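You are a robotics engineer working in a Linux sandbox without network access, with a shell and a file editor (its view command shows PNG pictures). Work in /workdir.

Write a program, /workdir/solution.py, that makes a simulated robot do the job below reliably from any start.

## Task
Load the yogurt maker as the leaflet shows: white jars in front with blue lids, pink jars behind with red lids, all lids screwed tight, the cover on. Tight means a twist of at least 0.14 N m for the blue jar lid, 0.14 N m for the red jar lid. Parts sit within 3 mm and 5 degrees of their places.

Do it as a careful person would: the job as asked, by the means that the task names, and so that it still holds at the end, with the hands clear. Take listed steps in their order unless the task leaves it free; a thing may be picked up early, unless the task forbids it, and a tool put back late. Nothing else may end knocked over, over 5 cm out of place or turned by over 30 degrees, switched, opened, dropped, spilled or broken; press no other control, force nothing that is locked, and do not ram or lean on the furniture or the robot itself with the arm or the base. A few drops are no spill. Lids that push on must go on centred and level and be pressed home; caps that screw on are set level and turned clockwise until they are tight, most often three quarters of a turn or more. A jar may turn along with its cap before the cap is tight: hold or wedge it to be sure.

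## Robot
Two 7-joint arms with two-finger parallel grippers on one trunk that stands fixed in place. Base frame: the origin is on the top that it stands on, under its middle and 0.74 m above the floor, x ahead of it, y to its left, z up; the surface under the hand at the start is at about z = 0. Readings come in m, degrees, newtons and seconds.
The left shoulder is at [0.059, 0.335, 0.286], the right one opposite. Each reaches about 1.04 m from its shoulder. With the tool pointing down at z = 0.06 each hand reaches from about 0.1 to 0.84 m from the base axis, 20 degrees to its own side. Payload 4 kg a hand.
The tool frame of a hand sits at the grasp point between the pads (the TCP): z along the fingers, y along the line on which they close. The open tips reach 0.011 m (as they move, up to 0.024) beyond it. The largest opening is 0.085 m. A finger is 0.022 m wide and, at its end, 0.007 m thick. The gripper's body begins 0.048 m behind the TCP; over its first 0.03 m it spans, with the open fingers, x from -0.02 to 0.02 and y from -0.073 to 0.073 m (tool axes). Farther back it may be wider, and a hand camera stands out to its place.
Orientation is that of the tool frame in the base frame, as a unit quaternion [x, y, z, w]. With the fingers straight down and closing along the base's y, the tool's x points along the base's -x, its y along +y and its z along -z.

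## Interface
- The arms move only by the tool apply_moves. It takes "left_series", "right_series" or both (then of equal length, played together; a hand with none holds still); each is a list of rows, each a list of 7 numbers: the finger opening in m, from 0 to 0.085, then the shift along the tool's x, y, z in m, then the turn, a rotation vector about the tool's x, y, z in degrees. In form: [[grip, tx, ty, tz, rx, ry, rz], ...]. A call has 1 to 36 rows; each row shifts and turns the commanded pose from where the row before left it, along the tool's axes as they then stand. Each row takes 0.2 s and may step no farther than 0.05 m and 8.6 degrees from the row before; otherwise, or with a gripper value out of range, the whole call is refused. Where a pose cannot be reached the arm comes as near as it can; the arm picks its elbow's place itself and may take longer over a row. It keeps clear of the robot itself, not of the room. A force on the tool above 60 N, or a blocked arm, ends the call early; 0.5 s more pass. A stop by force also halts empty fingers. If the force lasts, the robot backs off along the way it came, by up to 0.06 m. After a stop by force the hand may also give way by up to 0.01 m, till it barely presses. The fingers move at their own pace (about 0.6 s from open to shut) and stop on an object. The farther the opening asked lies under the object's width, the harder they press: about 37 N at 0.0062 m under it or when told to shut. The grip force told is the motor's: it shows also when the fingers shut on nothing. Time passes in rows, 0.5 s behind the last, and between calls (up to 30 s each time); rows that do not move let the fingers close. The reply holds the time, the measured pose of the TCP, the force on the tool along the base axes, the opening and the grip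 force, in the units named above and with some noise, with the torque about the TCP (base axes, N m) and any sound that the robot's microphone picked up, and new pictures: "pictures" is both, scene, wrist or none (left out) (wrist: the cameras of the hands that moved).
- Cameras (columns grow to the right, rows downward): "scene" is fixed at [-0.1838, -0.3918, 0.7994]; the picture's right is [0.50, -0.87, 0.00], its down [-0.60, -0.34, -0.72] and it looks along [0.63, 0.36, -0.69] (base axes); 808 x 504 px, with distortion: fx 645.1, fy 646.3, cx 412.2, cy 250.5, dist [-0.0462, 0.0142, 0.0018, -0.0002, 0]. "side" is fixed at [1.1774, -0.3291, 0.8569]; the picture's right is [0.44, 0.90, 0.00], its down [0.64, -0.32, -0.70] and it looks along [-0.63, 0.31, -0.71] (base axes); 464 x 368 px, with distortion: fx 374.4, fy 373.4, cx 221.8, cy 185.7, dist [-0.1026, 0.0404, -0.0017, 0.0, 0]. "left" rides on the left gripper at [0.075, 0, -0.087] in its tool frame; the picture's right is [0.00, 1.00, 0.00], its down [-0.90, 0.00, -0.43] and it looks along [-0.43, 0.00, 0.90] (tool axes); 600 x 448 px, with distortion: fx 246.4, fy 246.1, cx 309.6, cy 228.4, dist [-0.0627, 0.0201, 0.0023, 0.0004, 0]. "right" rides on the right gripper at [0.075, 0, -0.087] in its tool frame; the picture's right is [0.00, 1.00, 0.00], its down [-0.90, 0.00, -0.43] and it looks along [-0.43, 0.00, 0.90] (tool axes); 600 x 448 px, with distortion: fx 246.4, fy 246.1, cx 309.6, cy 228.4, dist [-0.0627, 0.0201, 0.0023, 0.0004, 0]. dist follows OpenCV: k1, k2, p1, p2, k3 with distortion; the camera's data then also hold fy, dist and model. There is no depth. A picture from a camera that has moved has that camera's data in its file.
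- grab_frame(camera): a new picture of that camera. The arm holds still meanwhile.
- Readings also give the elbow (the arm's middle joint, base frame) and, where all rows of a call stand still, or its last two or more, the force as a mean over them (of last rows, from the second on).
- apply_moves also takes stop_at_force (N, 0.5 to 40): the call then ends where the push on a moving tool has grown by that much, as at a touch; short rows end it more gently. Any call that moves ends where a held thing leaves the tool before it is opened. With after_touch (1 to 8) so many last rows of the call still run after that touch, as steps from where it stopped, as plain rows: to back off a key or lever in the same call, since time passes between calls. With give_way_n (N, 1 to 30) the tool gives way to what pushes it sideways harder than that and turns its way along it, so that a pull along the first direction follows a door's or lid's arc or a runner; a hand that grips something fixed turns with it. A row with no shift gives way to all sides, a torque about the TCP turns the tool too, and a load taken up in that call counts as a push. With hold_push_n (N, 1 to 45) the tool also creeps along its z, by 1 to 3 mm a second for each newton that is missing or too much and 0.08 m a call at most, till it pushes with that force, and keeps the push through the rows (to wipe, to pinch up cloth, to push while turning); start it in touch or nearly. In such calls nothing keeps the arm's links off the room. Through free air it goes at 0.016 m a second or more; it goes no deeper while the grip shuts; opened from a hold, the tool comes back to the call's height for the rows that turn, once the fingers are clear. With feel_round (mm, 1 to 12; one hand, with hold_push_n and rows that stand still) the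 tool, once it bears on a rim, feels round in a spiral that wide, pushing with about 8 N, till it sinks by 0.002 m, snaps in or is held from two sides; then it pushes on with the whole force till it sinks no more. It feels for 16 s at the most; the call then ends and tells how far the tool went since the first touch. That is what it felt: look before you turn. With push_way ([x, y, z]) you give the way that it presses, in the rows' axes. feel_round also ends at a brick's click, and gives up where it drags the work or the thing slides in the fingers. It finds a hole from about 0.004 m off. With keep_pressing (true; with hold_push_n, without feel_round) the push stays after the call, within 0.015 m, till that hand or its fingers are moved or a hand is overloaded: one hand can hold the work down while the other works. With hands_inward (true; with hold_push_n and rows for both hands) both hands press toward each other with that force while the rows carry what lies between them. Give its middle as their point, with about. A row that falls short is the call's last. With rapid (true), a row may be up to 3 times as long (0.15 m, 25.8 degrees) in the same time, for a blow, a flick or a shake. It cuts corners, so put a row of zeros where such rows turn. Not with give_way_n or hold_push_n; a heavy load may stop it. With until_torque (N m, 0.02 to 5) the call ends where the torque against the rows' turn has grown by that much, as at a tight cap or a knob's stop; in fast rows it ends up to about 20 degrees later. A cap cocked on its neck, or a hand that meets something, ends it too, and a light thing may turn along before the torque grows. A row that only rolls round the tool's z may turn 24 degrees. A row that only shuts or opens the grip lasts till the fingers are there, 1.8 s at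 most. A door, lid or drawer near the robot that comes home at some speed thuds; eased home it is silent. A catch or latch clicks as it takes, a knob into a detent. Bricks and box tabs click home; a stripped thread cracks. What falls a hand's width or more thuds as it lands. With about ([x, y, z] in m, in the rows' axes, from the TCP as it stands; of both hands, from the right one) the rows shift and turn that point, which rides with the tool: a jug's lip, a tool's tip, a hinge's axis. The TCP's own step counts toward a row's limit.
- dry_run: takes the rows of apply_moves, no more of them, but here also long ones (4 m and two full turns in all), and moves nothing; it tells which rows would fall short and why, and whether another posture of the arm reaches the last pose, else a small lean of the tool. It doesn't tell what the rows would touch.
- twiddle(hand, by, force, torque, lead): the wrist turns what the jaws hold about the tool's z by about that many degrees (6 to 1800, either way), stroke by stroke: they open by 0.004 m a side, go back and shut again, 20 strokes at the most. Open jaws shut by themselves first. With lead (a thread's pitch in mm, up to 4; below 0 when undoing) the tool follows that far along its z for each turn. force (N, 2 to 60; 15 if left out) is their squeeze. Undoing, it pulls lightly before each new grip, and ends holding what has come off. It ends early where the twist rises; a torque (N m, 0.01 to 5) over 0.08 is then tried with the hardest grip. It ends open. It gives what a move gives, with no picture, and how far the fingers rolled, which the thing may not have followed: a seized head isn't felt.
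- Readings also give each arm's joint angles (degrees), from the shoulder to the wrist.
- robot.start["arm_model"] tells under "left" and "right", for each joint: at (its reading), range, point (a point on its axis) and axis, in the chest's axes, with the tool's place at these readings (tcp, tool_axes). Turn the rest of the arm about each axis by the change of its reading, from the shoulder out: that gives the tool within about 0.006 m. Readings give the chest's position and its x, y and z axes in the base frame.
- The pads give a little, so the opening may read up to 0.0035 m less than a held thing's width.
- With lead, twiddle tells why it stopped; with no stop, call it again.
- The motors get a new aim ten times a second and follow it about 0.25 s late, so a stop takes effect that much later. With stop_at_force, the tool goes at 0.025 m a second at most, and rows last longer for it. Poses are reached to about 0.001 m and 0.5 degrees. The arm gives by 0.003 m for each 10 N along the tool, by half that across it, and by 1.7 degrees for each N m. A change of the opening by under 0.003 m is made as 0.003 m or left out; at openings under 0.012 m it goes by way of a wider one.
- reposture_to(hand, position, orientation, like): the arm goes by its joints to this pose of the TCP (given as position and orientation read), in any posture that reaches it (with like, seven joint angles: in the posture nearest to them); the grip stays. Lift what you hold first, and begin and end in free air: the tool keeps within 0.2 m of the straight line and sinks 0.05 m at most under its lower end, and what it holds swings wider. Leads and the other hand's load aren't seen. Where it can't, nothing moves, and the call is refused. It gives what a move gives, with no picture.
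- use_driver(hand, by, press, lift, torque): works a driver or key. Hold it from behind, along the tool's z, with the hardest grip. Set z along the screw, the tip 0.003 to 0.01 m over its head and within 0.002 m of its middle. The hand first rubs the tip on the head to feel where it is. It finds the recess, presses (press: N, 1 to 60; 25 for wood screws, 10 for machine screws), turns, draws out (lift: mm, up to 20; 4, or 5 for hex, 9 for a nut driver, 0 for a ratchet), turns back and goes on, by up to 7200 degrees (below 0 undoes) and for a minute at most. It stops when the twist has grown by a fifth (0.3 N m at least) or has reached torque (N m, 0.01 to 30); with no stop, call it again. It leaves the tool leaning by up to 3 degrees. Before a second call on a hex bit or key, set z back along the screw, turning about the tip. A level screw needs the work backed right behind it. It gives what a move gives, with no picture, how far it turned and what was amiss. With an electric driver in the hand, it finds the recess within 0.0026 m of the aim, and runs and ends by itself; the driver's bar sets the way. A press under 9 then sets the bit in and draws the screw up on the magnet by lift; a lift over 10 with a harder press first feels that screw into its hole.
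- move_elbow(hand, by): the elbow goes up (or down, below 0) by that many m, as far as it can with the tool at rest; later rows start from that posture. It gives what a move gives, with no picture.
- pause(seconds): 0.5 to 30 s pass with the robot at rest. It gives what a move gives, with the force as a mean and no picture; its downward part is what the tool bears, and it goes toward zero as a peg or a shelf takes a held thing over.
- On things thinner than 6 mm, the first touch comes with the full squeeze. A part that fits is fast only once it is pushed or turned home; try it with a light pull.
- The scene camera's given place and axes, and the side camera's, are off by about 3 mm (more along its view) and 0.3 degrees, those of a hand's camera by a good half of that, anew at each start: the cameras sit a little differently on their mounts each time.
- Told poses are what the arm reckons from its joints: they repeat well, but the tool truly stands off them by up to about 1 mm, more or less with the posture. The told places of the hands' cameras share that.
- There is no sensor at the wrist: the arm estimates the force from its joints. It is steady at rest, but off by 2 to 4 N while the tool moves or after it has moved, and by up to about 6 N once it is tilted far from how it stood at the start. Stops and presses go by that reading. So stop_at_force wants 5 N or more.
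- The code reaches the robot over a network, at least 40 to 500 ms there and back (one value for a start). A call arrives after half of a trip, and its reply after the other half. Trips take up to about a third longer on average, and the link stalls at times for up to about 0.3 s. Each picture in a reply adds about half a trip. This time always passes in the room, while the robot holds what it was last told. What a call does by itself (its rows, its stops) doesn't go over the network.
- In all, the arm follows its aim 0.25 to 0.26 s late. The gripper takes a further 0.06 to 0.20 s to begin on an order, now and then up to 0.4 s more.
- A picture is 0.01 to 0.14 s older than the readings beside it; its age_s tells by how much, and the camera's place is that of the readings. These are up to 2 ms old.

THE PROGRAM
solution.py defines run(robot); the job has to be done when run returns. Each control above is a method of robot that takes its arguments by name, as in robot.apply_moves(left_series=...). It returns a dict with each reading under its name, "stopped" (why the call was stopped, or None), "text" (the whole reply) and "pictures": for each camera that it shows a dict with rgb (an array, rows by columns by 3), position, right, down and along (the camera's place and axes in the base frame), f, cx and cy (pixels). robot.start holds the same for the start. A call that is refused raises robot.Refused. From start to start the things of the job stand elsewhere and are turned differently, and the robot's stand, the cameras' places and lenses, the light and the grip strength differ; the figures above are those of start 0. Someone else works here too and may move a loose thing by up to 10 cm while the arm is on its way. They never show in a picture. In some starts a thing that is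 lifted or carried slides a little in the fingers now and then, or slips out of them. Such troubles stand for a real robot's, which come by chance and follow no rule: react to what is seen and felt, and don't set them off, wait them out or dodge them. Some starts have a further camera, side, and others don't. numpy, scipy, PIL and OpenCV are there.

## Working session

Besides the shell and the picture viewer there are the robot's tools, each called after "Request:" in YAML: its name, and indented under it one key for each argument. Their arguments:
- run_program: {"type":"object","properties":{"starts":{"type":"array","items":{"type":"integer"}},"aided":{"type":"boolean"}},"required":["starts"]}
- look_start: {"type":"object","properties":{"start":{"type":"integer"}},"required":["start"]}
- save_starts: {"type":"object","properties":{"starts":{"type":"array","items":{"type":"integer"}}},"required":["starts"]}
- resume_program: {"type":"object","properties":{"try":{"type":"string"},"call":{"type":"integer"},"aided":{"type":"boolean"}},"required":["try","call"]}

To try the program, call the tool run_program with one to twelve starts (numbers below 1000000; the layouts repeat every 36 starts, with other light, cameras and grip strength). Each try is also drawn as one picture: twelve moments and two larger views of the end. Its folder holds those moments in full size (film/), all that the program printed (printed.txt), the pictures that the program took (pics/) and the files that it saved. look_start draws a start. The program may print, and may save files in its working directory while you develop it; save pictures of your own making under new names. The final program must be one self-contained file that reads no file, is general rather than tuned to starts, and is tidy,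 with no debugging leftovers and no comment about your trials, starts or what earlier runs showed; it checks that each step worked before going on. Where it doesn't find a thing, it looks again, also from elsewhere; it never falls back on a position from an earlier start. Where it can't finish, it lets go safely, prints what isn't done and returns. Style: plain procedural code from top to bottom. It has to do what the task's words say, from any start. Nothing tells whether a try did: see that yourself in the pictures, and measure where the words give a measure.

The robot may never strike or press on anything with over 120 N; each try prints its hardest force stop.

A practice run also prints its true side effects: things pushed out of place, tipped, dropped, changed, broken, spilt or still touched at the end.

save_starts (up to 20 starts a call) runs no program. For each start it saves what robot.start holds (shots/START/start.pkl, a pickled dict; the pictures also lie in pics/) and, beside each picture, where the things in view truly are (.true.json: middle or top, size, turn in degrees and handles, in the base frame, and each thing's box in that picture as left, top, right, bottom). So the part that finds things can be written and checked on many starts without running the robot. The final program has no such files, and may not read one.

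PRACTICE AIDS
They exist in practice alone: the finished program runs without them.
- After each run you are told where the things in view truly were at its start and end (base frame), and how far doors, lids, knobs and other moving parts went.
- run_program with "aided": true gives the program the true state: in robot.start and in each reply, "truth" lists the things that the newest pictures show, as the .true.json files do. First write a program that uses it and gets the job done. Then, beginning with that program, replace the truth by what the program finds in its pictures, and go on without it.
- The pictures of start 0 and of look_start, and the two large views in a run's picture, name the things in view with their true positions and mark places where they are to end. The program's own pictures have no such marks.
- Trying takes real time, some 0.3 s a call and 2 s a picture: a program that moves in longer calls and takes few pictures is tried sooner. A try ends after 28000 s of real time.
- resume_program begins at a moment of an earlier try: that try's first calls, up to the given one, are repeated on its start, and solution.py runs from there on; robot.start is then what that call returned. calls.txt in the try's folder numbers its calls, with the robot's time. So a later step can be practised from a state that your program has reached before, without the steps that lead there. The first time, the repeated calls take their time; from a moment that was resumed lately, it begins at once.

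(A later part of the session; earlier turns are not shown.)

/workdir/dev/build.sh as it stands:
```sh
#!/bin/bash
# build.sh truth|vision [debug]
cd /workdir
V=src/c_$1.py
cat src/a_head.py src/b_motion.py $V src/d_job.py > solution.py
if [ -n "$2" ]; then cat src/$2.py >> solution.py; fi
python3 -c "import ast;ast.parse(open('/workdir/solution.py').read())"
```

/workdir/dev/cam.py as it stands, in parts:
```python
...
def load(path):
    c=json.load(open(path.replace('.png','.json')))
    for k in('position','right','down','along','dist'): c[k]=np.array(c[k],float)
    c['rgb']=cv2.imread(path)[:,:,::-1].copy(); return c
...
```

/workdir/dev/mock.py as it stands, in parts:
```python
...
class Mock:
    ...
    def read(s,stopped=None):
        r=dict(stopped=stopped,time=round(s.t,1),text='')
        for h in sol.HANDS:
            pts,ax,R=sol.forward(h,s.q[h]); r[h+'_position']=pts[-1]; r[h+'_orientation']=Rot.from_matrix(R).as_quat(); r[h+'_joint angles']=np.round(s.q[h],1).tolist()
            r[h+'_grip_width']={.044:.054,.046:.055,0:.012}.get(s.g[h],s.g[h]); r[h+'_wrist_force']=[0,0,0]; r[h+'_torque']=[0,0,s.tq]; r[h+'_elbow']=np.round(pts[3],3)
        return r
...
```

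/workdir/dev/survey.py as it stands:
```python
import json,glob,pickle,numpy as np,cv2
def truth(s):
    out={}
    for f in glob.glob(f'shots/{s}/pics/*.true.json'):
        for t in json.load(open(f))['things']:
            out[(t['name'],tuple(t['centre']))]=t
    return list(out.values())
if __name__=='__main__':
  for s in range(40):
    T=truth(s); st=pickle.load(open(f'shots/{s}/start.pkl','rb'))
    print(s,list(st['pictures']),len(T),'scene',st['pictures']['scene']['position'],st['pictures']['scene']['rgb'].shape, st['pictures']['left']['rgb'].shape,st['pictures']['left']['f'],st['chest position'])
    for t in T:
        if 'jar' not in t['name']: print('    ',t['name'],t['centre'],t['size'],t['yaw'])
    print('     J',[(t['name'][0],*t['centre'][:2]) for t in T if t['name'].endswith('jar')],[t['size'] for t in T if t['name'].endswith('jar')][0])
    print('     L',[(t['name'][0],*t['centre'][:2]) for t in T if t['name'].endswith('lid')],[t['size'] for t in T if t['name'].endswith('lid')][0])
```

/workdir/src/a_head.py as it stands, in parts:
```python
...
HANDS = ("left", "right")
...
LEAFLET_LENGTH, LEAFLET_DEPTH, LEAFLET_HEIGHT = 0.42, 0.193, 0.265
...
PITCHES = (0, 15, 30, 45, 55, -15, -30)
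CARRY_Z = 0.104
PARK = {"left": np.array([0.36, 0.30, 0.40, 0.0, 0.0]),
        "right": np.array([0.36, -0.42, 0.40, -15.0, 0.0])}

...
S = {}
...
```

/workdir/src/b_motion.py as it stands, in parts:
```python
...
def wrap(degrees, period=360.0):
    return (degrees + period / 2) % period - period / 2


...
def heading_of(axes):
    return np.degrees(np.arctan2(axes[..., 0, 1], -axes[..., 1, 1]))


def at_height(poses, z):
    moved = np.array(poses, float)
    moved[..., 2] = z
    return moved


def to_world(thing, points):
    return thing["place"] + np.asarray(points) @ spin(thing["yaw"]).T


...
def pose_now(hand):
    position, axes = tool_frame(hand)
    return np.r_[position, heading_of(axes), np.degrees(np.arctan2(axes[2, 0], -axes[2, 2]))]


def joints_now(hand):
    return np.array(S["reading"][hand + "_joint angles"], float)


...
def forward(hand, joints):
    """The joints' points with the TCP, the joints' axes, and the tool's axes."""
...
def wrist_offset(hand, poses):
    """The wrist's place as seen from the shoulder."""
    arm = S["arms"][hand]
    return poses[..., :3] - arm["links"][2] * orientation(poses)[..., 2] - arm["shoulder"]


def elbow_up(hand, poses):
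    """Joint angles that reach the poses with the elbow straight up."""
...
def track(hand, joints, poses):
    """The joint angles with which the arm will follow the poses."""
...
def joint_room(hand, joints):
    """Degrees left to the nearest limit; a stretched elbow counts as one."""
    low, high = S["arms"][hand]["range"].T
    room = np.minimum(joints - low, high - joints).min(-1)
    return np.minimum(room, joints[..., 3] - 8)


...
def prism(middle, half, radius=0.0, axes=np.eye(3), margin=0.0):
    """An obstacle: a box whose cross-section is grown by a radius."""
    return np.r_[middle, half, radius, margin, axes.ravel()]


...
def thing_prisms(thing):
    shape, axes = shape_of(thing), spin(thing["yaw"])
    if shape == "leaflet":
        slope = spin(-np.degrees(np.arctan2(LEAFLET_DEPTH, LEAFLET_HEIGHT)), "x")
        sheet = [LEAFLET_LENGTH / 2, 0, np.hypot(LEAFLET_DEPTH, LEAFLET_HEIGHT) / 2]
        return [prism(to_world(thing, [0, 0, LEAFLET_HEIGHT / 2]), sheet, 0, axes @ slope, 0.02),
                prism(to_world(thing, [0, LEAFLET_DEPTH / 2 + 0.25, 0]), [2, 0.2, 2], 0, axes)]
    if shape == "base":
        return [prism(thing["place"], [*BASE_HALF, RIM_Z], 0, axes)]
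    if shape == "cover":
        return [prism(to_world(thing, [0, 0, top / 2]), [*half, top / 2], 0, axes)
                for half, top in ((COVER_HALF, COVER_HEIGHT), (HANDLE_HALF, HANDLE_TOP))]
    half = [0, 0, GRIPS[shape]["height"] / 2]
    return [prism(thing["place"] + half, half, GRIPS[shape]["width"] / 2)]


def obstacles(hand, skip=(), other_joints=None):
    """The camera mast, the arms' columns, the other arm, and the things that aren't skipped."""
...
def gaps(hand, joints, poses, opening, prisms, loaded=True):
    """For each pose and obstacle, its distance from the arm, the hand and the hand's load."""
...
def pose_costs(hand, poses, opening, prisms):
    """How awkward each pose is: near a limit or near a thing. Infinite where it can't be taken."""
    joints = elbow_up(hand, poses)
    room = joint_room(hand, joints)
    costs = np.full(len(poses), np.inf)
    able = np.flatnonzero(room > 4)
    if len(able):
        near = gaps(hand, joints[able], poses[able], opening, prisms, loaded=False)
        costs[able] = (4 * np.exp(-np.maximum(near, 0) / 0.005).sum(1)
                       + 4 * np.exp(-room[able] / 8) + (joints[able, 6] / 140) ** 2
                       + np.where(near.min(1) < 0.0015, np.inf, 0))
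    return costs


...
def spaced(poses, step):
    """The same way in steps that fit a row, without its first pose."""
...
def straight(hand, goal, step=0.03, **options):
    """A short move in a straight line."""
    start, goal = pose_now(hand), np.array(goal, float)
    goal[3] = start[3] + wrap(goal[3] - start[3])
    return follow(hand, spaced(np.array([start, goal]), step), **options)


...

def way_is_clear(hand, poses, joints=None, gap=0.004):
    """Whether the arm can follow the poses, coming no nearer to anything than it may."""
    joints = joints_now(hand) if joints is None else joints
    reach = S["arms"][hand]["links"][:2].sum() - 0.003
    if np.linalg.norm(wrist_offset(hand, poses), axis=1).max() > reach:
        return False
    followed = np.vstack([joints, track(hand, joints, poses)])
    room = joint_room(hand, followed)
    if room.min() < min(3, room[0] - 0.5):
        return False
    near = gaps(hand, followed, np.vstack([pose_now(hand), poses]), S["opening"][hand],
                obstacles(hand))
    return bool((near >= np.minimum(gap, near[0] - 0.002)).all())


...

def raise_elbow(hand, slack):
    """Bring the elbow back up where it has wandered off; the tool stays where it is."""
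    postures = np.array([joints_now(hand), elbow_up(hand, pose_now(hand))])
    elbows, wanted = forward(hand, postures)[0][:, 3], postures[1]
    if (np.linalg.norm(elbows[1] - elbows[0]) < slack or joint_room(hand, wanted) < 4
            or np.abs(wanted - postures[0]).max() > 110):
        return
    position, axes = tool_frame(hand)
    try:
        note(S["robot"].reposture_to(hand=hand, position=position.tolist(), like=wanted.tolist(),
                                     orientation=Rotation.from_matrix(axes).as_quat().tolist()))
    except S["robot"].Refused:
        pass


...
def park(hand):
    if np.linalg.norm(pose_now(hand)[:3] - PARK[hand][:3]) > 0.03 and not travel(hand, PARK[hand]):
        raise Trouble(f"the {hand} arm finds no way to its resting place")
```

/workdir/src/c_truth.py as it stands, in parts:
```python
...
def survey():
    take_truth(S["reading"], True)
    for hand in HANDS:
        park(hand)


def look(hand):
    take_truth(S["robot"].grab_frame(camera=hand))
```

```bash
cd /workdir && cp solution.py dev/sol_tmp.py && python3 dev/mock.py dev/sol_tmp.py | cut -c1-260
```

```text
0 cpu 6 sim 468 calls 221 pics 51 rep 3 ey 0.33 r0:2.3 r0:1.6 r0:2.4 r0:0.2 r30:3.5 r15:3.7 r0:1.5 r0:2.8 r0:3.3 r0:0.8 r0:1.6 r0:2.2 l30:5.4 []
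1 cpu 5 sim 496 calls 227 pics 51 rep 4 ey 0.34 l0:2.4 l0:1.7 r0:2.3 l0:1.5 r0:1.3 r30:3.8 r0:1.8 l0:3.6 l0:4.2 l0:0.8 l0:1.7 r15:3.4 l45:6.7 []
2 cpu 6 sim 482 calls 224 pics 51 rep 3 ey 0.34 r0:2.2 l0:2.3 l0:1.9 r0:1.3 r0:1.9 r0:2.6 r0:1.5 r0:3.4 r0:4.2 r0:0.9 r0:2.0 l0:2.2 r0:1.9 []
3 cpu 4 sim 490 calls 224 pics 51 rep 1 ey 0.35 l0:2.4 l0:1.3 l0:3.4 l0:0.3 r15:3.0 r30:4.2 l0:3.4 l0:2.6 l0:2.8 l0:1.4 r0:2.7 r0:1.3 l45:7.2 []
4 cpu 4 sim 488 calls 225 pics 51 rep 4 ey 0.34 l0:2.4 l0:1.8 l0:2.3 l0:1.1 r0:2.2 r15:1.8 r0:1.5 r0:3.0 l0:3.6 l0:0.8 l0:1.4 r0:2.1 l30:5.3 []
5 cpu 5 sim 499 calls 227 pics 51 rep 4 ey 0.34 l0:2.4 l0:1.4 l0:1.5 l0:1.1 r15:3.5 r45:5.8 r15:3.1 r0:2.7 r0:2.9 r15:2.2 l0:1.3 r0:3.0 l45:6.9 []
6 cpu 5 sim 487 calls 225 pics 51 rep 4 ey 0.34 l0:2.4 l0:1.6 r0:2.3 r0:0.3 r0:0.4 r15:2.1 r0:1.7 r0:3.2 l0:3.8 l0:0.8 l0:1.4 r0:2.4 l30:5.3 []
7 cpu 5 sim 485 calls 223 pics 51 rep 2 ey 0.35 l0:2.3 l0:1.5 r0:2.3 r0:0.3 r0:0.2 r15:2.3 r0:2.1 l0:3.5 r15:4.9 r0:0.9 r0:1.5 r0:1.6 l15:3.9 []
8 cpu 2 sim 271 calls 126 pics 27 rep 3 ey 0.35 l0:2.3 l0:1.3 r15:4.0 l0:1.6 r0:2.9 r45:5.0 r0:2.1 ['!!! LIMIT right [  52.   39.   -1.  101. -112.  -16.   93.] [0.514 0.134 0.128]', '!!! LIMIT right [  30.   62.  -42.   49. -143.  -79.  183.] [0.524 0.126 0.1
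9 cpu 4 sim 495 calls 226 pics 51 rep 3 ey 0.34 l0:2.3 l0:1.5 r15:3.9 r15:1.8 l15:4.5 r45:5.9 l0:2.7 l0:2.6 l0:2.8 l0:1.0 r0:2.3 r30:4.1 l45:7.2 []
10 cpu 5 sim 483 calls 224 pics 51 rep 3 ey 0.35 l0:2.4 r0:2.5 r0:1.9 r0:0.4 r0:0.6 r15:2.0 r0:1.4 r0:2.9 l0:3.7 l0:0.8 l0:1.4 r0:2.1 l0:1.8 []
11 cpu 4 sim 480 calls 223 pics 51 rep 3 ey 0.34 l0:2.4 l0:1.4 l0:1.7 l0:0.9 r15:2.9 r30:3.4 r0:2.4 l0:3.6 l0:3.2 l0:1.0 r0:2.4 r30:5.1 r55:6.6 []
12 cpu 4 sim 488 calls 224 pics 51 rep 3 ey 0.34 l0:2.3 l0:1.4 l0:1.4 l0:1.2 r15:3.0 r45:6.0 r0:2.1 r0:2.6 l0:3.6 l0:1.0 r0:2.5 r15:3.1 l45:6.3 []
13 cpu 5 sim 484 calls 224 pics 51 rep 3 ey 0.36 l0:2.4 l0:1.4 r0:2.5 r15:1.7 r0:1.5 r0:1.2 r0:2.0 r0:3.2 r15:3.7 r0:1.0 r0:1.4 r0:1.5 l30:5.0 []
14 cpu 5 sim 492 calls 226 pics 51 rep 3 ey 0.34 r0:2.2 r0:1.9 l0:2.3 r0:1.2 r0:0.4 r0:3.6 r0:1.5 l0:3.7 r0:4.8 r0:2.0 l0:2.5 r0:3.8 r0:1.0 []
15 cpu 0 sim 2 calls 1 pics 0 rep 1 ey 0.00  ['Not done: the left arm finds no way to its resting place']
16 cpu 4 sim 503 calls 227 pics 51 rep 2 ey 0.34 l0:2.4 l0:1.3 r0:2.3 l0:1.4 r15:2.7 r30:4.6 r15:3.1 r0:2.7 r0:3.1 r15:2.2 r0:2.4 r0:1.5 l45:6.9 []
17 cpu 5 sim 370 calls 170 pics 39 rep 1 ey 0.34 r0:2.4 r0:1.8 r0:2.0 r0:1.2 l0:2.2 r-15:4.4 r0:1.6 r0:2.9 r0:3.0 r-15:3.6 l0:2.5 ['   no way to put None 1.3859018737889268', 'Not done: put failed']
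18 cpu 4 sim 474 calls 223 pics 51 rep 3 ey 0.34 l0:2.2 l0:1.9 l0:2.7 l0:0.1 l0:0.3 r0:1.4 r0:1.5 r0:3.2 l0:3.5 l0:0.9 l0:1.5 r0:2.1 r30:4.5 []
19 cpu 4 sim 489 calls 225 pics 51 rep 4 ey 0.34 l0:2.3 l0:1.3 l0:1.7 l0:0.7 r15:2.6 r45:4.9 l0:2.6 l0:2.6 l0:4.0 l0:0.9 r0:2.4 r30:3.9 l45:7.7 []
20 cpu 5 sim 485 calls 224 pics 51 rep 3 ey 0.35 l0:2.2 l0:1.7 r0:2.6 l0:1.1 r0:1.3 r30:3.4 r0:2.1 r0:2.6 r0:3.2 r0:1.1 r0:1.4 r15:2.4 l30:5.2 []
21 cpu 4 sim 495 calls 226 pics 51 rep 3 ey 0.35 l0:2.2 l0:2.0 r0:2.4 l0:1.2 r15:2.6 r45:4.9 l0:2.6 l0:2.7 l0:2.7 l0:0.9 r0:2.5 r30:3.9 l45:7.0 []
22 cpu 5 sim 486 calls 224 pics 51 rep 3 ey 0.34 l0:2.5 l0:1.5 r15:4.1 r0:0.4 r0:1.2 r30:4.2 r0:1.8 l0:3.6 r15:4.5 r0:0.8 r0:1.4 r0:1.5 l30:5.3 []
23 cpu 6 sim 482 calls 224 pics 51 rep 3 ey 0.34 r0:3.0 l0:2.3 l0:4.4 r0:1.2 r0:0.5 r0:3.3 r0:1.4 r0:3.3 r-15:6.7 r0:1.0 r0:2.2 l0:2.2 r0:1.9 []
24 cpu 3 sim 259 calls 123 pics 27 rep 2 ey 0.34 l0:2.2 l0:2.2 l0:3.2 l0:0.9 r0:1.4 r45:5.0 r0:1.8 ['!!! LIMIT right [  22.   56.  -45.   67. -142.  -72.  177.] [0.505 0.065 0.123]', '!!! LIMIT right [  21.   57.  -49.   67. -139.  -73.  195.] [0.505 0.065 0.1
25 cpu 5 sim 492 calls 225 pics 51 rep 4 ey 0.34 r0:2.2 r0:1.7 r0:1.7 r0:0.7 l0:1.6 r0:2.5 r0:2.3 l0:4.0 l-15:5.9 l0:1.0 r0:2.9 r0:4.3 r0:1.4 []
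26 cpu 4 sim 510 calls 229 pics 51 rep 4 ey 0.35 l0:2.2 l0:1.3 r0:2.3 l0:1.6 r15:2.8 r45:7.1 l0:2.7 l0:2.7 l0:3.5 l0:0.9 r0:2.5 r0:1.5 l45:6.8 ['!!! LIMIT right [ 57.  38.  13. 103. -72.   1.  60.] [0.517 0.131 0.128]', '!!! LIMIT right [ 84.  53.  65. 102. -8
27 cpu 5 sim 483 calls 223 pics 51 rep 2 ey 0.34 l0:2.3 l0:1.5 l0:2.8 l0:0.2 r0:1.5 r30:3.7 r0:1.8 l0:3.6 r0:4.4 r0:0.8 r0:1.3 r0:1.1 l30:5.3 []
28 cpu 4 sim 500 calls 227 pics 51 rep 4 ey 0.35 l0:2.5 l0:1.5 l0:1.8 l0:0.4 r15:2.6 r45:5.8 l0:2.7 l0:2.8 l0:2.8 l0:0.9 r0:2.4 r30:3.9 l45:7.1 []
29 cpu 5 sim 197 calls 87 pics 19 rep 3 ey 0.34 r0:2.8 r0:1.9 l0:2.3 l15:5.3 r-30:4.5 l0:6.5 l0:5.5 l0:5.5 l0:5.5 l0:5.5 l0:5.5 ['   no way to pick', '   no way to pick', '   no way to pick']
30 cpu 6 sim 429 calls 195 pics 44 rep 1 ey 0.34 r0:2.4 r0:1.8 r0:1.7 r-15:4.1 l15:3.1 r-15:10.4 r0:2.2 r0:3.5 l0:3.2 l30:4.5 r-15:5.0 l0:3.0 ['   no way to put None 1.0751640328922705', 'Not done: put failed']
31 cpu 6 sim 494 calls 226 pics 51 rep 5 ey 0.34 r0:2.3 r0:1.8 l-15:5.3 l0:0.0 r0:1.6 r0:0.9 r0:1.4 r0:2.9 r0:3.1 l0:1.9 l15:2.9 r0:4.5 r0:1.2 []
32 cpu 6 sim 419 calls 195 pics 44 rep 3 ey 0.35 r0:2.4 r0:1.4 l0:4.0 l0:0.4 l0:3.7 r-15:6.5 r0:2.1 r0:2.9 r15:6.2 l0:1.9 l0:2.0 l-30:7.9 ['   no way to put None 1.04606279521573', 'Not done: put failed']
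33 cpu 5 sim 511 calls 229 pics 51 rep 4 ey 0.35 l0:2.3 l0:1.4 r0:2.4 l0:1.5 r15:2.8 r45:6.0 l0:2.6 l0:2.7 l0:3.0 l0:0.9 r0:2.4 r30:3.8 l45:6.8 []
34 cpu 3 sim 187 calls 83 pics 19 rep 1 ey 0.34 r0:2.3 r0:1.5 r0:2.1 r-15:3.8 l0:3.2 l15:4.2 l15:4.2 l15:4.2 l15:4.2 l15:4.2 l15:4.2 ['   no way to pick', '   no way to pick', '   no way to pick']
35 cpu 1 sim 73 calls 32 pics 7 rep 1 ey 0.34 l0:2.8 l0:1.3 r0:2.7 ['   no way to put None 1.2265859712317608', 'Not done: put failed']
```

Request:
run_program:
  starts: [0]
  aided: true

```text
start 0: the program ran to its end; ended at 186 s after 97 calls; force stops 0; side effects: none; picture: runs/014_start0/film.png
truly, at the start (base frame, m): yogurt maker base middle [0.475, 0.054, 0.027], turned 0.0 degrees; white yogurt jar middle [0.298, -0.07, 0.033], turned -5.0 degrees; white yogurt jar middle [0.225, 0.07, 0.033], turned -4.0 degrees; white yogurt jar middle [0.133, -0.012, 0.033], turned -12.0 degrees; pink yogurt jar middle [0.301, 0.089, 0.033], turned -2.0 degrees; pink yogurt jar middle [0.214, -0.067, 0.033], turned -14.0 degrees; pink yogurt jar middle [0.092, 0.119, 0.033], turned -3.0 degrees; clear cover middle [0.829, 0.082, 0.039], turned -5.0 degrees; blue jar lid middle [0.4, -0.106, 0.007], turned 6.0 degrees; blue jar lid middle [0.561, -0.145, 0.007], turned 115.0 degrees; blue jar lid middle [0.719, -0.085, 0.007], turned 5.0 degrees; red jar lid middle [0.475, -0.095, 0.007], turned 0.0 degrees; red jar lid middle [0.644, -0.111, 0.007], turned 4.0 degrees; red jar lid middle [0.843, -0.111, 0.007], turned 82.0 degrees; yogurt maker leaflet middle [0.595, 0.339, 0.133], turned 1.0 degrees
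truly, at the end (base frame, m): yogurt maker base middle [0.476, 0.054, 0.027], turned 0.0 degrees; white yogurt jar middle [0.298, -0.07, 0.033], turned -5.0 degrees; white yogurt jar middle [0.225, 0.07, 0.033], turned -4.0 degrees; white yogurt jar middle [0.133, -0.012, 0.033], turned -12.0 degrees; pink yogurt jar middle [0.476, 0.092, 0.051], turned 16.0 degrees; pink yogurt jar middle [0.399, 0.093, 0.051], turned -15.0 degrees; pink yogurt jar middle [0.551, 0.093, 0.051], turned -105.0 degrees; clear cover middle [0.829, 0.082, 0.039], turned -5.0 degrees; blue jar lid middle [0.4, -0.106, 0.007], turned 6.0 degrees; blue jar lid middle [0.561, -0.145, 0.007], turned 115.0 degrees; blue jar lid middle [0.719, -0.085, 0.007], turned 5.0 degrees; red jar lid middle [0.475, -0.095, 0.007], turned 0.0 degrees; red jar lid middle [0.551, 0.093, 0.079], turned -103.0 degrees; red jar lid middle [0.843, -0.111, 0.007], turned 82.0 degrees; yogurt maker leaflet middle [0.595, 0.339, 0.133], turned 1.0 degrees
now lies on the row's line, as far along as the tool got [0.5, 1.2, -2.0]
pink jar 3 [ 0.214 -0.067  0.   ] cost 2.4 right 31.0 0 t 65.8
   put: foot 0.0181 stopped in row 11 (right hand): the force on the tool changed by as much as was asked; the commanded pose now lies on the row's line, as far along as the tool got [0.3, 0.1, -1.4]
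red lid 5 [ 0.644 -0.111  0.   ] cost 0.2 right 356.5 0 t 87.5
   put: foot 0.0768 stopped in row 5 (right hand): the force on the tool changed by as much as was asked; the commanded pose now lies on the row's line, as far along as the tool got [1.4, -0.1, -0.2]
   screw right cost 0.9 [ 0.551  0.092  0.123 40.77   0.   ]
   stroke touch 0.0781 pressed 0.0745 turned 300 twist 0.100 [-6.4, -7.8, 28.1] [-0.17, 0.32, 0.09] 0.0348 None [44.0, 56.1, 9.1, 52.7, -8.0, 71.4, -146.0] [0.315, -0.091, 0.52]
      truth: red lid [0.55  0.092 0.077] -> [0.552 0.093 0.074] tilt 0 t None
      lid [0.552 0.093 0.074] 100.0 jar [(array([0.552, 0.093, 0.018]), -51.0)]
   stroke touch 0.0750 pressed 0.0737 turned 155 twist 0.030 [-1.3, -0.7, 2.2] [-0.07, -0.02, 0.05] 0.0319 stopped in row 18 (right hand): the torque grew by the amount asked; the commanded pose is now the measured one [29.9, 59.6, -30.5, 51.4, 27.9, 74.2, -18.6] [0.3769, -0.1551, 0.501]
      lid [0.552 0.093 0.072] -43.0 jar [(array([0.552, 0.093, 0.018]), -48.0)]
   stroke touch 0.0733 pressed 0.0736 turned 137 twist 0.000 [-1.2, -0.5, 1.8] [-0.07, 0.12, -0.01] 0.0325 stopped in row 16 (right hand): the torque grew by the amount asked; the commanded pose is now the measured one [29.5, 59.4, -30.5, 52.0, 27.2, 73.5, -0.6] [0.377, -0.1582, 0.503]
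      lid [0.552 0.093 0.072] -178.0 jar [(array([0.552, 0.093, 0.018]), 179.0)]
   stroke touch 0.0732 pressed 0.0738 turned 73 twist 0.020 [-0.7, -0.5, 2.4] [-0.24, -0.01, 0.08] 0.0325 stopped in row 11 (right hand): the torque grew by the amount asked; the commanded pose is now the measured one [25.8, 63.3, -44.8, 50.1, 40.1, 78.7, 58.4] [0.4, -0.1742, 0.479]
      lid [0.551 0.093 0.072] 117.0 jar [(array([0.551, 0.093, 0.018]), 114.0)]
   stroke touch 0.0731 pressed 0.0738 turned 231 twist 0.120 [-0.4, 0.2, 2.6] [-0.13, 0.12, 0.23] 0.0325 stopped in row 24 (right hand): the torque grew by the amount asked; the commanded pose is now the measured one [35.7, 57.4, -12.8, 51.1, 11.8, 72.5, -86.8] [0.35, -0.1279, 0.5139]
      lid [0.551 0.093 0.072] -103.0 jar [(array([0.551, 0.093, 0.018]), -105.0)]
Not done: a lid doesn't get tight
```

```bash
cd /workdir && cat runs/014_start0/printed.txt | head -12 | cut -c1-250; python3 - <<'E'
import sys,pickle; sys.path.insert(0,'dev')
from survey import truth
import numpy as np
for s in range(36):
    st=pickle.load(open(f'shots/{s}/start.pkl','rb'))
    l=[t for t in truth(s) if 'leaf' in t['name']][0]
    print(s,l['centre'],l['size'],l['yaw'],st['left_position'],st['left_elbow'],st['right_position'],st['right_elbow'])
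E
```

```text
pink jar 5 [0.092 0.119 0.   ] cost 2.3 right 87.0 0 t 19.1
   put: foot 0.0179 stopped in row 11 (right hand): the force on the tool changed by as much as was asked; the commanded pose now lies on the row's line, as far along as the tool got [-0.2, 0.3, -2.3]
pink jar 4 [0.301 0.089 0.   ] cost 1.6 right 13.0 0 t 44.4
   put: foot 0.0177 stopped in row 11 (right hand): the force on the tool changed by as much as was asked; the commanded pose now lies on the row's line, as far along as the tool got [0.5, 1.2, -2.0]
pink jar 3 [ 0.214 -0.067  0.   ] cost 2.4 right 31.0 0 t 65.8
   put: foot 0.0181 stopped in row 11 (right hand): the force on the tool changed by as much as was asked; the commanded pose now lies on the row's line, as far along as the tool got [0.3, 0.1, -1.4]
red lid 5 [ 0.644 -0.111  0.   ] cost 0.2 right 356.5 0 t 87.5
   put: foot 0.0768 stopped in row 5 (right hand): the force on the tool changed by as much as was asked; the commanded pose now lies on the row's line, as far along as the tool got [1.4, -0.1, -0.2]
   screw right cost 0.9 [ 0.551  0.092  0.123 40.77   0.   ]
   stroke touch 0.0781 pressed 0.0745 turned 300 twist 0.100 [-6.4, -7.8, 28.1] [-0.17, 0.32, 0.09] 0.0348 None [44.0, 56.1, 9.1, 52.7, -8.0, 71.4, -146.0] [0.315, -0.091, 0.52]
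      truth: red lid [0.55  0.092 0.077] -> [0.552 0.093 0.074] tilt 0 t None
      lid [0.552 0.093 0.074] 100.0 jar [(array([0.552, 0.093, 0.018]), -51.0)]
0 [0.595, 0.339, 0.133] [0.42, 0.193, 0.265] 1.0 [0.431, 0.1598, 0.3526] [0.2088, 0.3821, 0.676] [0.4732, -0.2684, 0.3446] [0.2378, -0.4782, 0.637]
1 [0.557, 0.337, 0.133] [0.42, 0.193, 0.265] 0.0 [0.4444, 0.1179, 0.3217] [0.2188, 0.3331, 0.6751] [0.4761, -0.2621, 0.2551] [0.256, -0.478, 0.628]
2 [0.636, 0.045, 0.133] [0.42, 0.193, 0.265] -43.0 [0.4597, -0.0138, 0.3629] [0.245, 0.214, 0.6461] [0.2113, -0.6346, 0.3222] [0.0501, -0.374, 0.7039]
3 [0.623, 0.32, 0.133] [0.42, 0.193, 0.265] -3.0 [0.4785, 0.2584, 0.3323] [0.206, 0.4131, 0.6721] [0.4428, -0.1248, 0.2662] [0.2238, -0.328, 0.6729]
4 [0.6, 0.312, 0.133] [0.42, 0.193, 0.265] -4.0 [0.4322, 0.1568, 0.3343] [0.1851, 0.346, 0.6868] [0.4821, -0.2511, 0.3154] [0.249, -0.4622, 0.6381]
5 [0.707, 0.299, 0.133] [0.42, 0.193, 0.265] 1.0 [0.4193, 0.1882, 0.2751] [0.1703, 0.3469, 0.692] [0.4918, -0.2316, 0.2868] [0.2551, -0.4329, 0.644]
6 [0.593, 0.333, 0.133] [0.42, 0.193, 0.265] 3.0 [0.4233, 0.1795, 0.3156] [0.167, 0.349, 0.6919] [0.4318, -0.157, 0.325] [0.19, -0.3511, 0.6848]
7 [0.563, 0.294, 0.133] [0.42, 0.193, 0.265] 0.0 [0.4196, 0.1876, 0.33] [0.1592, 0.3541, 0.6939] [0.4352, -0.1493, 0.3425] [0.194, -0.349, 0.6841]
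8 [0.523, 0.328, 0.133] [0.42, 0.193, 0.265] -1.0 [0.4176, 0.1924, 0.2677] [0.17, 0.3479, 0.6919] [0.4205, -0.1881, 0.3211] [0.1679, -0.367, 0.6909]
9 [0.684, 0.33, 0.133] [0.42, 0.193, 0.265] 0.0 [0.481, 0.2529, 0.2532] [0.2091, 0.358, 0.679] [0.4276, -0.17, 0.2713] [0.1979, -0.36, 0.682]
10 [0.466, 0.315, 0.133] [0.42, 0.193, 0.265] 4.0 [0.4242, 0.177, 0.3491] [0.157, 0.3382, 0.695] [0.4089, -0.2107, 0.3593] [0.1709, -0.4159, 0.6819]
11 [0.648, 0.322, 0.133] [0.42, 0.193, 0.265] -6.0 [0.4375, 0.1412, 0.2936] [0.2109, 0.347, 0.6783] [0.4701, -0.2732, 0.3404] [0.2222, -0.4669, 0.6489]
12 [0.542, 0.321, 0.133] [0.42, 0.193, 0.265] 2.0 [0.4293, 0.1644, 0.3211] [0.175, 0.339, 0.691] [0.4792, -0.2566, 0.3185] [0.2461, -0.4667, 0.6379]
13 [0.582, 0.322, 0.133] [0.42, 0.193, 0.265] -2.0 [0.4298, 0.1641, 0.3614] [0.1721, 0.3431, 0.691] [0.4257, -0.1744, 0.3297] [0.1771, -0.3619, 0.6891]
14 [0.584, 0.068, 0.133] [0.42, 0.193, 0.265] -53.0 [0.4593, 0.0105, 0.3633] [0.2149, 0.208, 0.658] [0.4298, -0.419, 0.3105] [0.1889, -0.2231, 0.672]
15 [0.506, 0.253, 0.133] [0.42, 0.193, 0.265] 0.0 [0.4495, 0.0995, 0.2851] [0.226, 0.307, 0.672] [0.4624, -0.2845, 0.3245] [0.2201, -0.4851, 0.6429]
16 [0.551, 0.329, 0.133] [0.42, 0.193, 0.265] -1.0 [0.505, 0.2009, 0.2651] [0.269, 0.3962, 0.6451] [0.433, -0.156, 0.2616] [0.205, -0.343, 0.681]
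17 [0.674, -0.335, 0.133] [0.42, 0.193, 0.265] -85.0 [0.5372, -0.0839, 0.3031] [0.3229, 0.1391, 0.5531] [0.4519, -0.61, 0.3133] [0.2271, -0.3949, 0.6668]
18 [0.455, 0.259, 0.133] [0.42, 0.193, 0.265] -2.0 [0.5371, 0.0797, 0.2893] [0.2949, 0.2771, 0.6307] [0.471, -0.2729, 0.289] [0.2511, -0.4972, 0.6219]
19 [0.575, 0.304, 0.133] [0.42, 0.193, 0.265] -3.0 [0.4287, 0.166, 0.2678] [0.2009, 0.3561, 0.6819] [0.4124, -0.2048, 0.3336] [0.1831, -0.417, 0.6788]
20 [0.629, 0.334, 0.133] [0.42, 0.193, 0.265] -3.0 [0.4269, 0.17, 0.3299] [0.1727, 0.347, 0.6909] [0.4277, -0.1691, 0.3267] [0.1811, -0.3569, 0.6878]
21 [0.499, 0.305, 0.133] [0.42, 0.193, 0.265] -2.0 [0.4173, 0.1944, 0.2977] [0.1601, 0.3541, 0.694] [0.4742, -0.266, 0.2901] [0.2542, -0.4901, 0.623]
22 [0.442, 0.327, 0.133] [0.42, 0.193, 0.265] 2.0 [0.4329, 0.1562, 0.3064] [0.1869, 0.3389, 0.687] [0.4324, -0.156, 0.2906] [0.199, -0.349, 0.683]
23 [0.57, 0.101, 0.133] [0.42, 0.193, 0.265] -39.0 [0.4593, -0.0243, 0.363] [0.2389, 0.1979, 0.6429] [0.4449, -0.4432, 0.3443] [0.185, -0.267, 0.683]
24 [0.651, 0.272, 0.133] [0.42, 0.193, 0.265] -2.0 [0.3685, 0.0759, 0.3413] [0.1452, 0.2929, 0.6961] [0.3791, -0.2596, 0.3469] [0.1759, -0.5, 0.653]
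25 [0.576, 0.091, 0.133] [0.42, 0.193, 0.265] -42.0 [0.4583, -0.0386, 0.3626] [0.2318, 0.177, 0.6381] [0.4525, -0.5816, 0.2722] [0.222, -0.386, 0.67]
26 [0.539, 0.332, 0.133] [0.42, 0.193, 0.265] 1.0 [0.4263, 0.17, 0.2849] [0.182, 0.343, 0.688] [0.484, -0.2467, 0.2675] [0.2561, -0.455, 0.6369]
27 [0.441, 0.318, 0.133] [0.42, 0.193, 0.265] 0.0 [0.4275, 0.1692, 0.3165] [0.177, 0.349, 0.6901] [0.4326, -0.1557, 0.3027] [0.1949, -0.3499, 0.6839]
28 [0.589, 0.317, 0.133] [0.42, 0.193, 0.265] -3.0 [0.4042, 0.2196, 0.3192] [0.1619, 0.4121, 0.6859] [0.4813, -0.2524, 0.3389] [0.2309, -0.443, 0.6541]
29 [0.614, -0.106, 0.133] [0.42, 0.193, 0.265] -90.0 [0.458, -0.0368, 0.3629] [0.25, 0.1961, 0.637] [0.4949, -0.5002, 0.2654] [0.2591, -0.308, 0.6561]
30 [0.643, -0.151, 0.133] [0.42, 0.193, 0.265] -91.0 [0.4595, -0.0102, 0.3634] [0.2242, 0.197, 0.6502] [0.3862, -0.5564, 0.3573] [0.1431, -0.3579, 0.697]
31 [0.5, 0.164, 0.133] [0.42, 0.193, 0.265] -48.0 [0.4588, 0.028, 0.3625] [0.2201, 0.233, 0.6621] [0.4569, -0.4651, 0.277] [0.2092, -0.2933, 0.677]
32 [0.637, -0.054, 0.133] [0.42, 0.193, 0.265] -88.0 [0.4218, 0.1818, 0.277] [0.1749, 0.3459, 0.6901] [0.4246, -0.1768, 0.3413] [0.175, -0.365, 0.689]
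33 [0.675, 0.313, 0.133] [0.42, 0.193, 0.265] 0.0 [0.4229, 0.1819, 0.2854] [0.1669, 0.3358, 0.693] [0.5024, -0.2063, 0.2588] [0.2729, -0.4098, 0.6399]
34 [0.681, -0.261, 0.133] [0.42, 0.193, 0.265] -89.0 [0.4588, -0.0266, 0.3627] [0.245, 0.2019, 0.6411] [0.3887, -0.5855, 0.3586] [0.1541, -0.3779, 0.6929]
35 [0.619, 0.325, 0.133] [0.42, 0.193, 0.265] 3.0 [0.4175, 0.1924, 0.3428] [0.1431, 0.34, 0.6979] [0.4251, -0.1756, 0.3085] [0.1801, -0.361, 0.6881]
```

View /workdir/runs/014_start0/film.png

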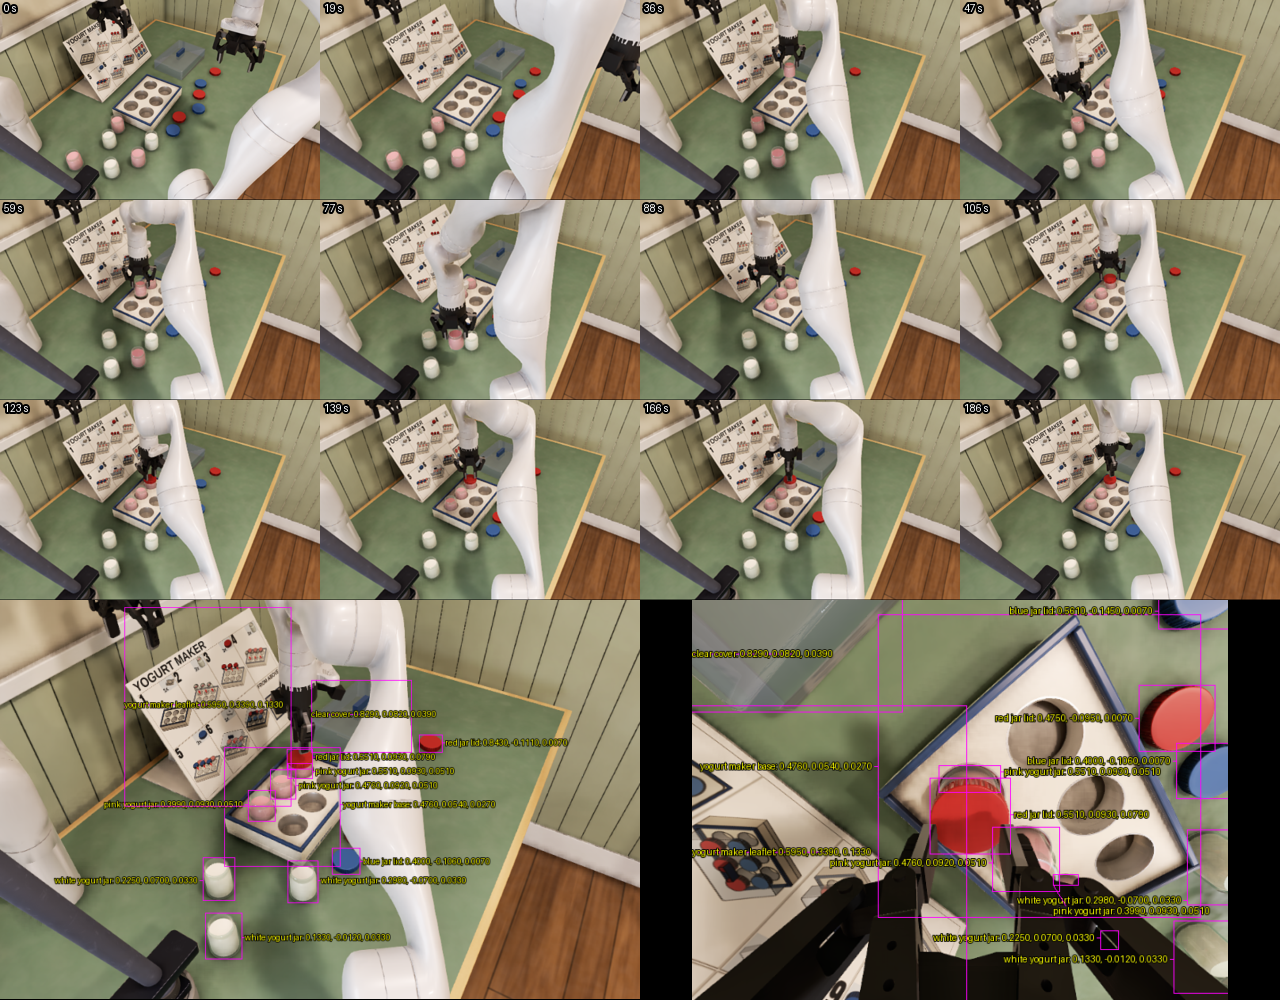

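```bash
cd /workdir && python3 - <<'E'
p='/workdir/src/b_motion.py'
s=open(p).read()
s=s.replace('''        return [prism(to_world(thing, [0, 0, LEAFLET_HEIGHT / 2]), sheet, 0, axes @ slope, 0.02),
                prism(to_world(thing, [0, LEAFLET_DEPTH / 2 + 0.25, 0]), [2, 0.2, 2], 0, axes)]
''','''        return [prism(to_world(thing, [0, 0, LEAFLET_HEIGHT / 2]), sheet, 0, axes @ slope, 0.02)]
''')
s=s.replace('''        near = gaps(hand, joints[able], poses[able], opening, prisms, loaded=False)
        costs[able] = (4 * np.exp(-np.maximum(near, 0) / 0.005).sum(1)
                       + 4 * np.exp(-room[able] / 8) + (joints[able, 6] / 140) ** 2
                       + np.where(near.min(1) < 0.0015, np.inf, 0))
''','''        joints = joints[able]
        near = gaps(hand, joints, poses[able], opening, prisms, loaded=False)
        sideways = np.sin(np.radians(joints[:, 4:6])).prod(1)
        costs[able] = (4 * np.exp(-np.maximum(near, 0) / 0.005).sum(1)
                       + 4 * np.exp(-room[able] / 8) + (joints[:, 6] / 140) ** 2
                       + 4 * sideways ** 2 + np.where(near.min(1) < 0.0015, np.inf, 0))
''')
old=s[s.index('def way_is_clear'):s.index('def raise_elbow')]
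new='''def way_is_clear(hand, poses):
    """Whether the arm can follow the poses, coming no nearer to anything than it may."""
    reach = S["arms"][hand]["links"][:2].sum() - 0.003
    if np.linalg.norm(wrist_offset(hand, poses), axis=1).max() > reach:
        return False
    followed = np.vstack([joints_now(hand), track(hand, joints_now(hand), poses)])
    room = joint_room(hand, followed)
    if room.min() < min(3, room[0] - 0.5) or abs(followed[-1, 4]) > 100:
        return False
    outward = forward(hand, followed)[0][:, [1, 3, 5], 1] * np.sign(S["arms"][hand]["shoulder"][1])
    elbow_out = outward[:, 1] - outward[:, [0, 2]].max(1)
    if elbow_out.max() > max(ELBOW_OUT, elbow_out[0] + 0.01):
        return False
    near = gaps(hand, followed, np.vstack([pose_now(hand), poses]), S["opening"][hand],
                obstacles(hand))
    return bool((near >= np.minimum(0.004, near[0] - 0.002)).all())


def ways(hand, goal):
    """Ways to a pose, the plainest first: round the shoulder or straight, flat or arched."""
    start, goal = pose_now(hand), np.array(goal, float)
    shares = np.linspace(0, 1, 41)
    postures = np.linspace(joints_now(hand), elbow_up(hand, goal), len(shares))
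    headings = np.unwrap(heading_of(forward(hand, postures)[2]), period=360)
    unwound = start[3] + headings[-1] - headings[0]
    goal[3] = unwound + wrap(goal[3] - unwound)
    line = np.linspace(start, goal, len(shares))
    wrist = wrist_offset(hand, line) @ [1, 1j, 0]
    bow = wrist[0] * (wrist[-1] / wrist[0]) ** shares - wrist
    arch = np.minimum(1, 5 * np.minimum(shares, 1 - shares))
    for rise in (0.0, 0.03, 0.08, 0.16, 0.25):
        for curve in (1.0, 0.0, 2.0, 3.5):
            way = line.copy()
            way[:, :3] += np.c_[curve * bow.real, curve * bow.imag, rise * arch]
            yield spaced(way, 0.03 if S["held"] else 0.04)


'''
s=s.replace(old,new)
open(p,'w').write(s)
p='/workdir/src/a_head.py'
s=open(p).read()
s=s.replace('CARRY_Z = 0.104\n','CARRY_Z = 0.104\nELBOW_OUT = 0.04\n')
open(p,'w').write(s)
p='/workdir/src/c_truth.py'
s=open(p).read()
s=s.replace('''    for hand in HANDS:
        park(hand)
''','''    for hand in HANDS:
        straight(hand, at_height(pose_now(hand), 0.37))
    for hand in HANDS:
        park(hand)
''')
open(p,'w').write(s)
E
dev/build.sh truth; cp solution.py dev/sol_tmp.py; python3 dev/mock.py dev/sol_tmp.py 8 24 26 15 17 29 30 32 34 35 | cut -c1-260
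```

```text
8 cpu 5 sim 487 calls 225 pics 51 rep 2 ey 0.34 l0:2.3 l0:1.3 l0:4.0 l0:0.6 r0:2.9 r45:5.2 r0:2.1 l0:3.7 l0:3.2 l0:1.0 r0:2.8 r30:3.9 l45:7.8 []
24 cpu 5 sim 486 calls 225 pics 51 rep 2 ey 0.35 l0:2.2 l0:2.2 l0:3.2 l0:0.9 r0:1.4 r45:5.3 r0:1.8 r0:2.6 l0:3.6 l0:1.1 r0:2.4 r15:2.9 l45:9.9 []
26 cpu 5 sim 513 calls 231 pics 51 rep 4 ey 0.35 l0:2.2 l0:1.3 r0:2.3 l0:1.6 r15:2.8 r45:8.4 l0:2.7 l0:2.7 l0:3.5 l0:0.9 r0:2.5 r0:1.5 l45:8.7 ['!!! LIMIT right [ 45.  38.  -0. 104. -61.  -1.  60.] [0.52  0.126 0.128]', '!!! LIMIT right [ 69.  43.  39.  99. -6
15 cpu 3 sim 133 calls 62 pics 14 rep 1 ey 0.34 l0:2.3 l0:1.4 l0:1.6 l0:0.2 r0:1.4 r0:0.4 r0:0.4 r0:0.4 r0:0.4 r0:0.4 ['   no way to pick', '   no way to pick', '   no way to pick']
17 cpu 2 sim 92 calls 43 pics 10 rep 0 ey 0.00 r0:2.4 r0:1.8 r0:2.0 r0:1.2 ['!!! LIMIT left [ 40.  54. -15.  12.  14. 115. 137.] [ 0.537 -0.084  0.37 ]', '   no way to put None 0.4388600353607258', 'Not done: put failed']
29 cpu 5 sim 196 calls 89 pics 19 rep 3 ey 0.34 r0:2.8 r0:1.9 l0:2.3 l15:5.7 r-15:4.9 l0:6.5 l0:5.5 l0:5.5 l0:5.5 l0:5.5 l0:5.5 ['   no way to pick', '   no way to pick', '   no way to pick']
30 cpu 6 sim 450 calls 219 pics 48 rep 3 ey 0.34 r0:2.4 r0:1.8 r0:1.7 r-15:4.3 l15:3.3 r-15:10.8 r0:2.2 r0:3.5 l0:3.2 l30:4.8 r-15:5.3 l0:3.0 ['   no way to put None 1.0751638669423171', 'Not done: put failed']
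32 cpu 6 sim 488 calls 226 pics 51 rep 3 ey 0.35 r0:2.4 r0:1.4 l0:4.0 l0:0.4 l0:3.7 r-15:6.6 r0:2.1 r0:2.9 r15:6.2 l0:1.9 l0:2.0 l-30:10.2 r0:2.5 []
34 cpu 2 sim 106 calls 50 pics 12 rep 0 ey 0.34 r0:2.3 r0:1.5 r0:2.1 l15:3.9 ['Not done: no way to the lid']
35 cpu 2 sim 75 calls 34 pics 7 rep 1 ey 0.34 l0:2.8 l0:1.3 r0:2.7 ['   no way to put None 1.2265860447424648', 'Not done: put failed']
```

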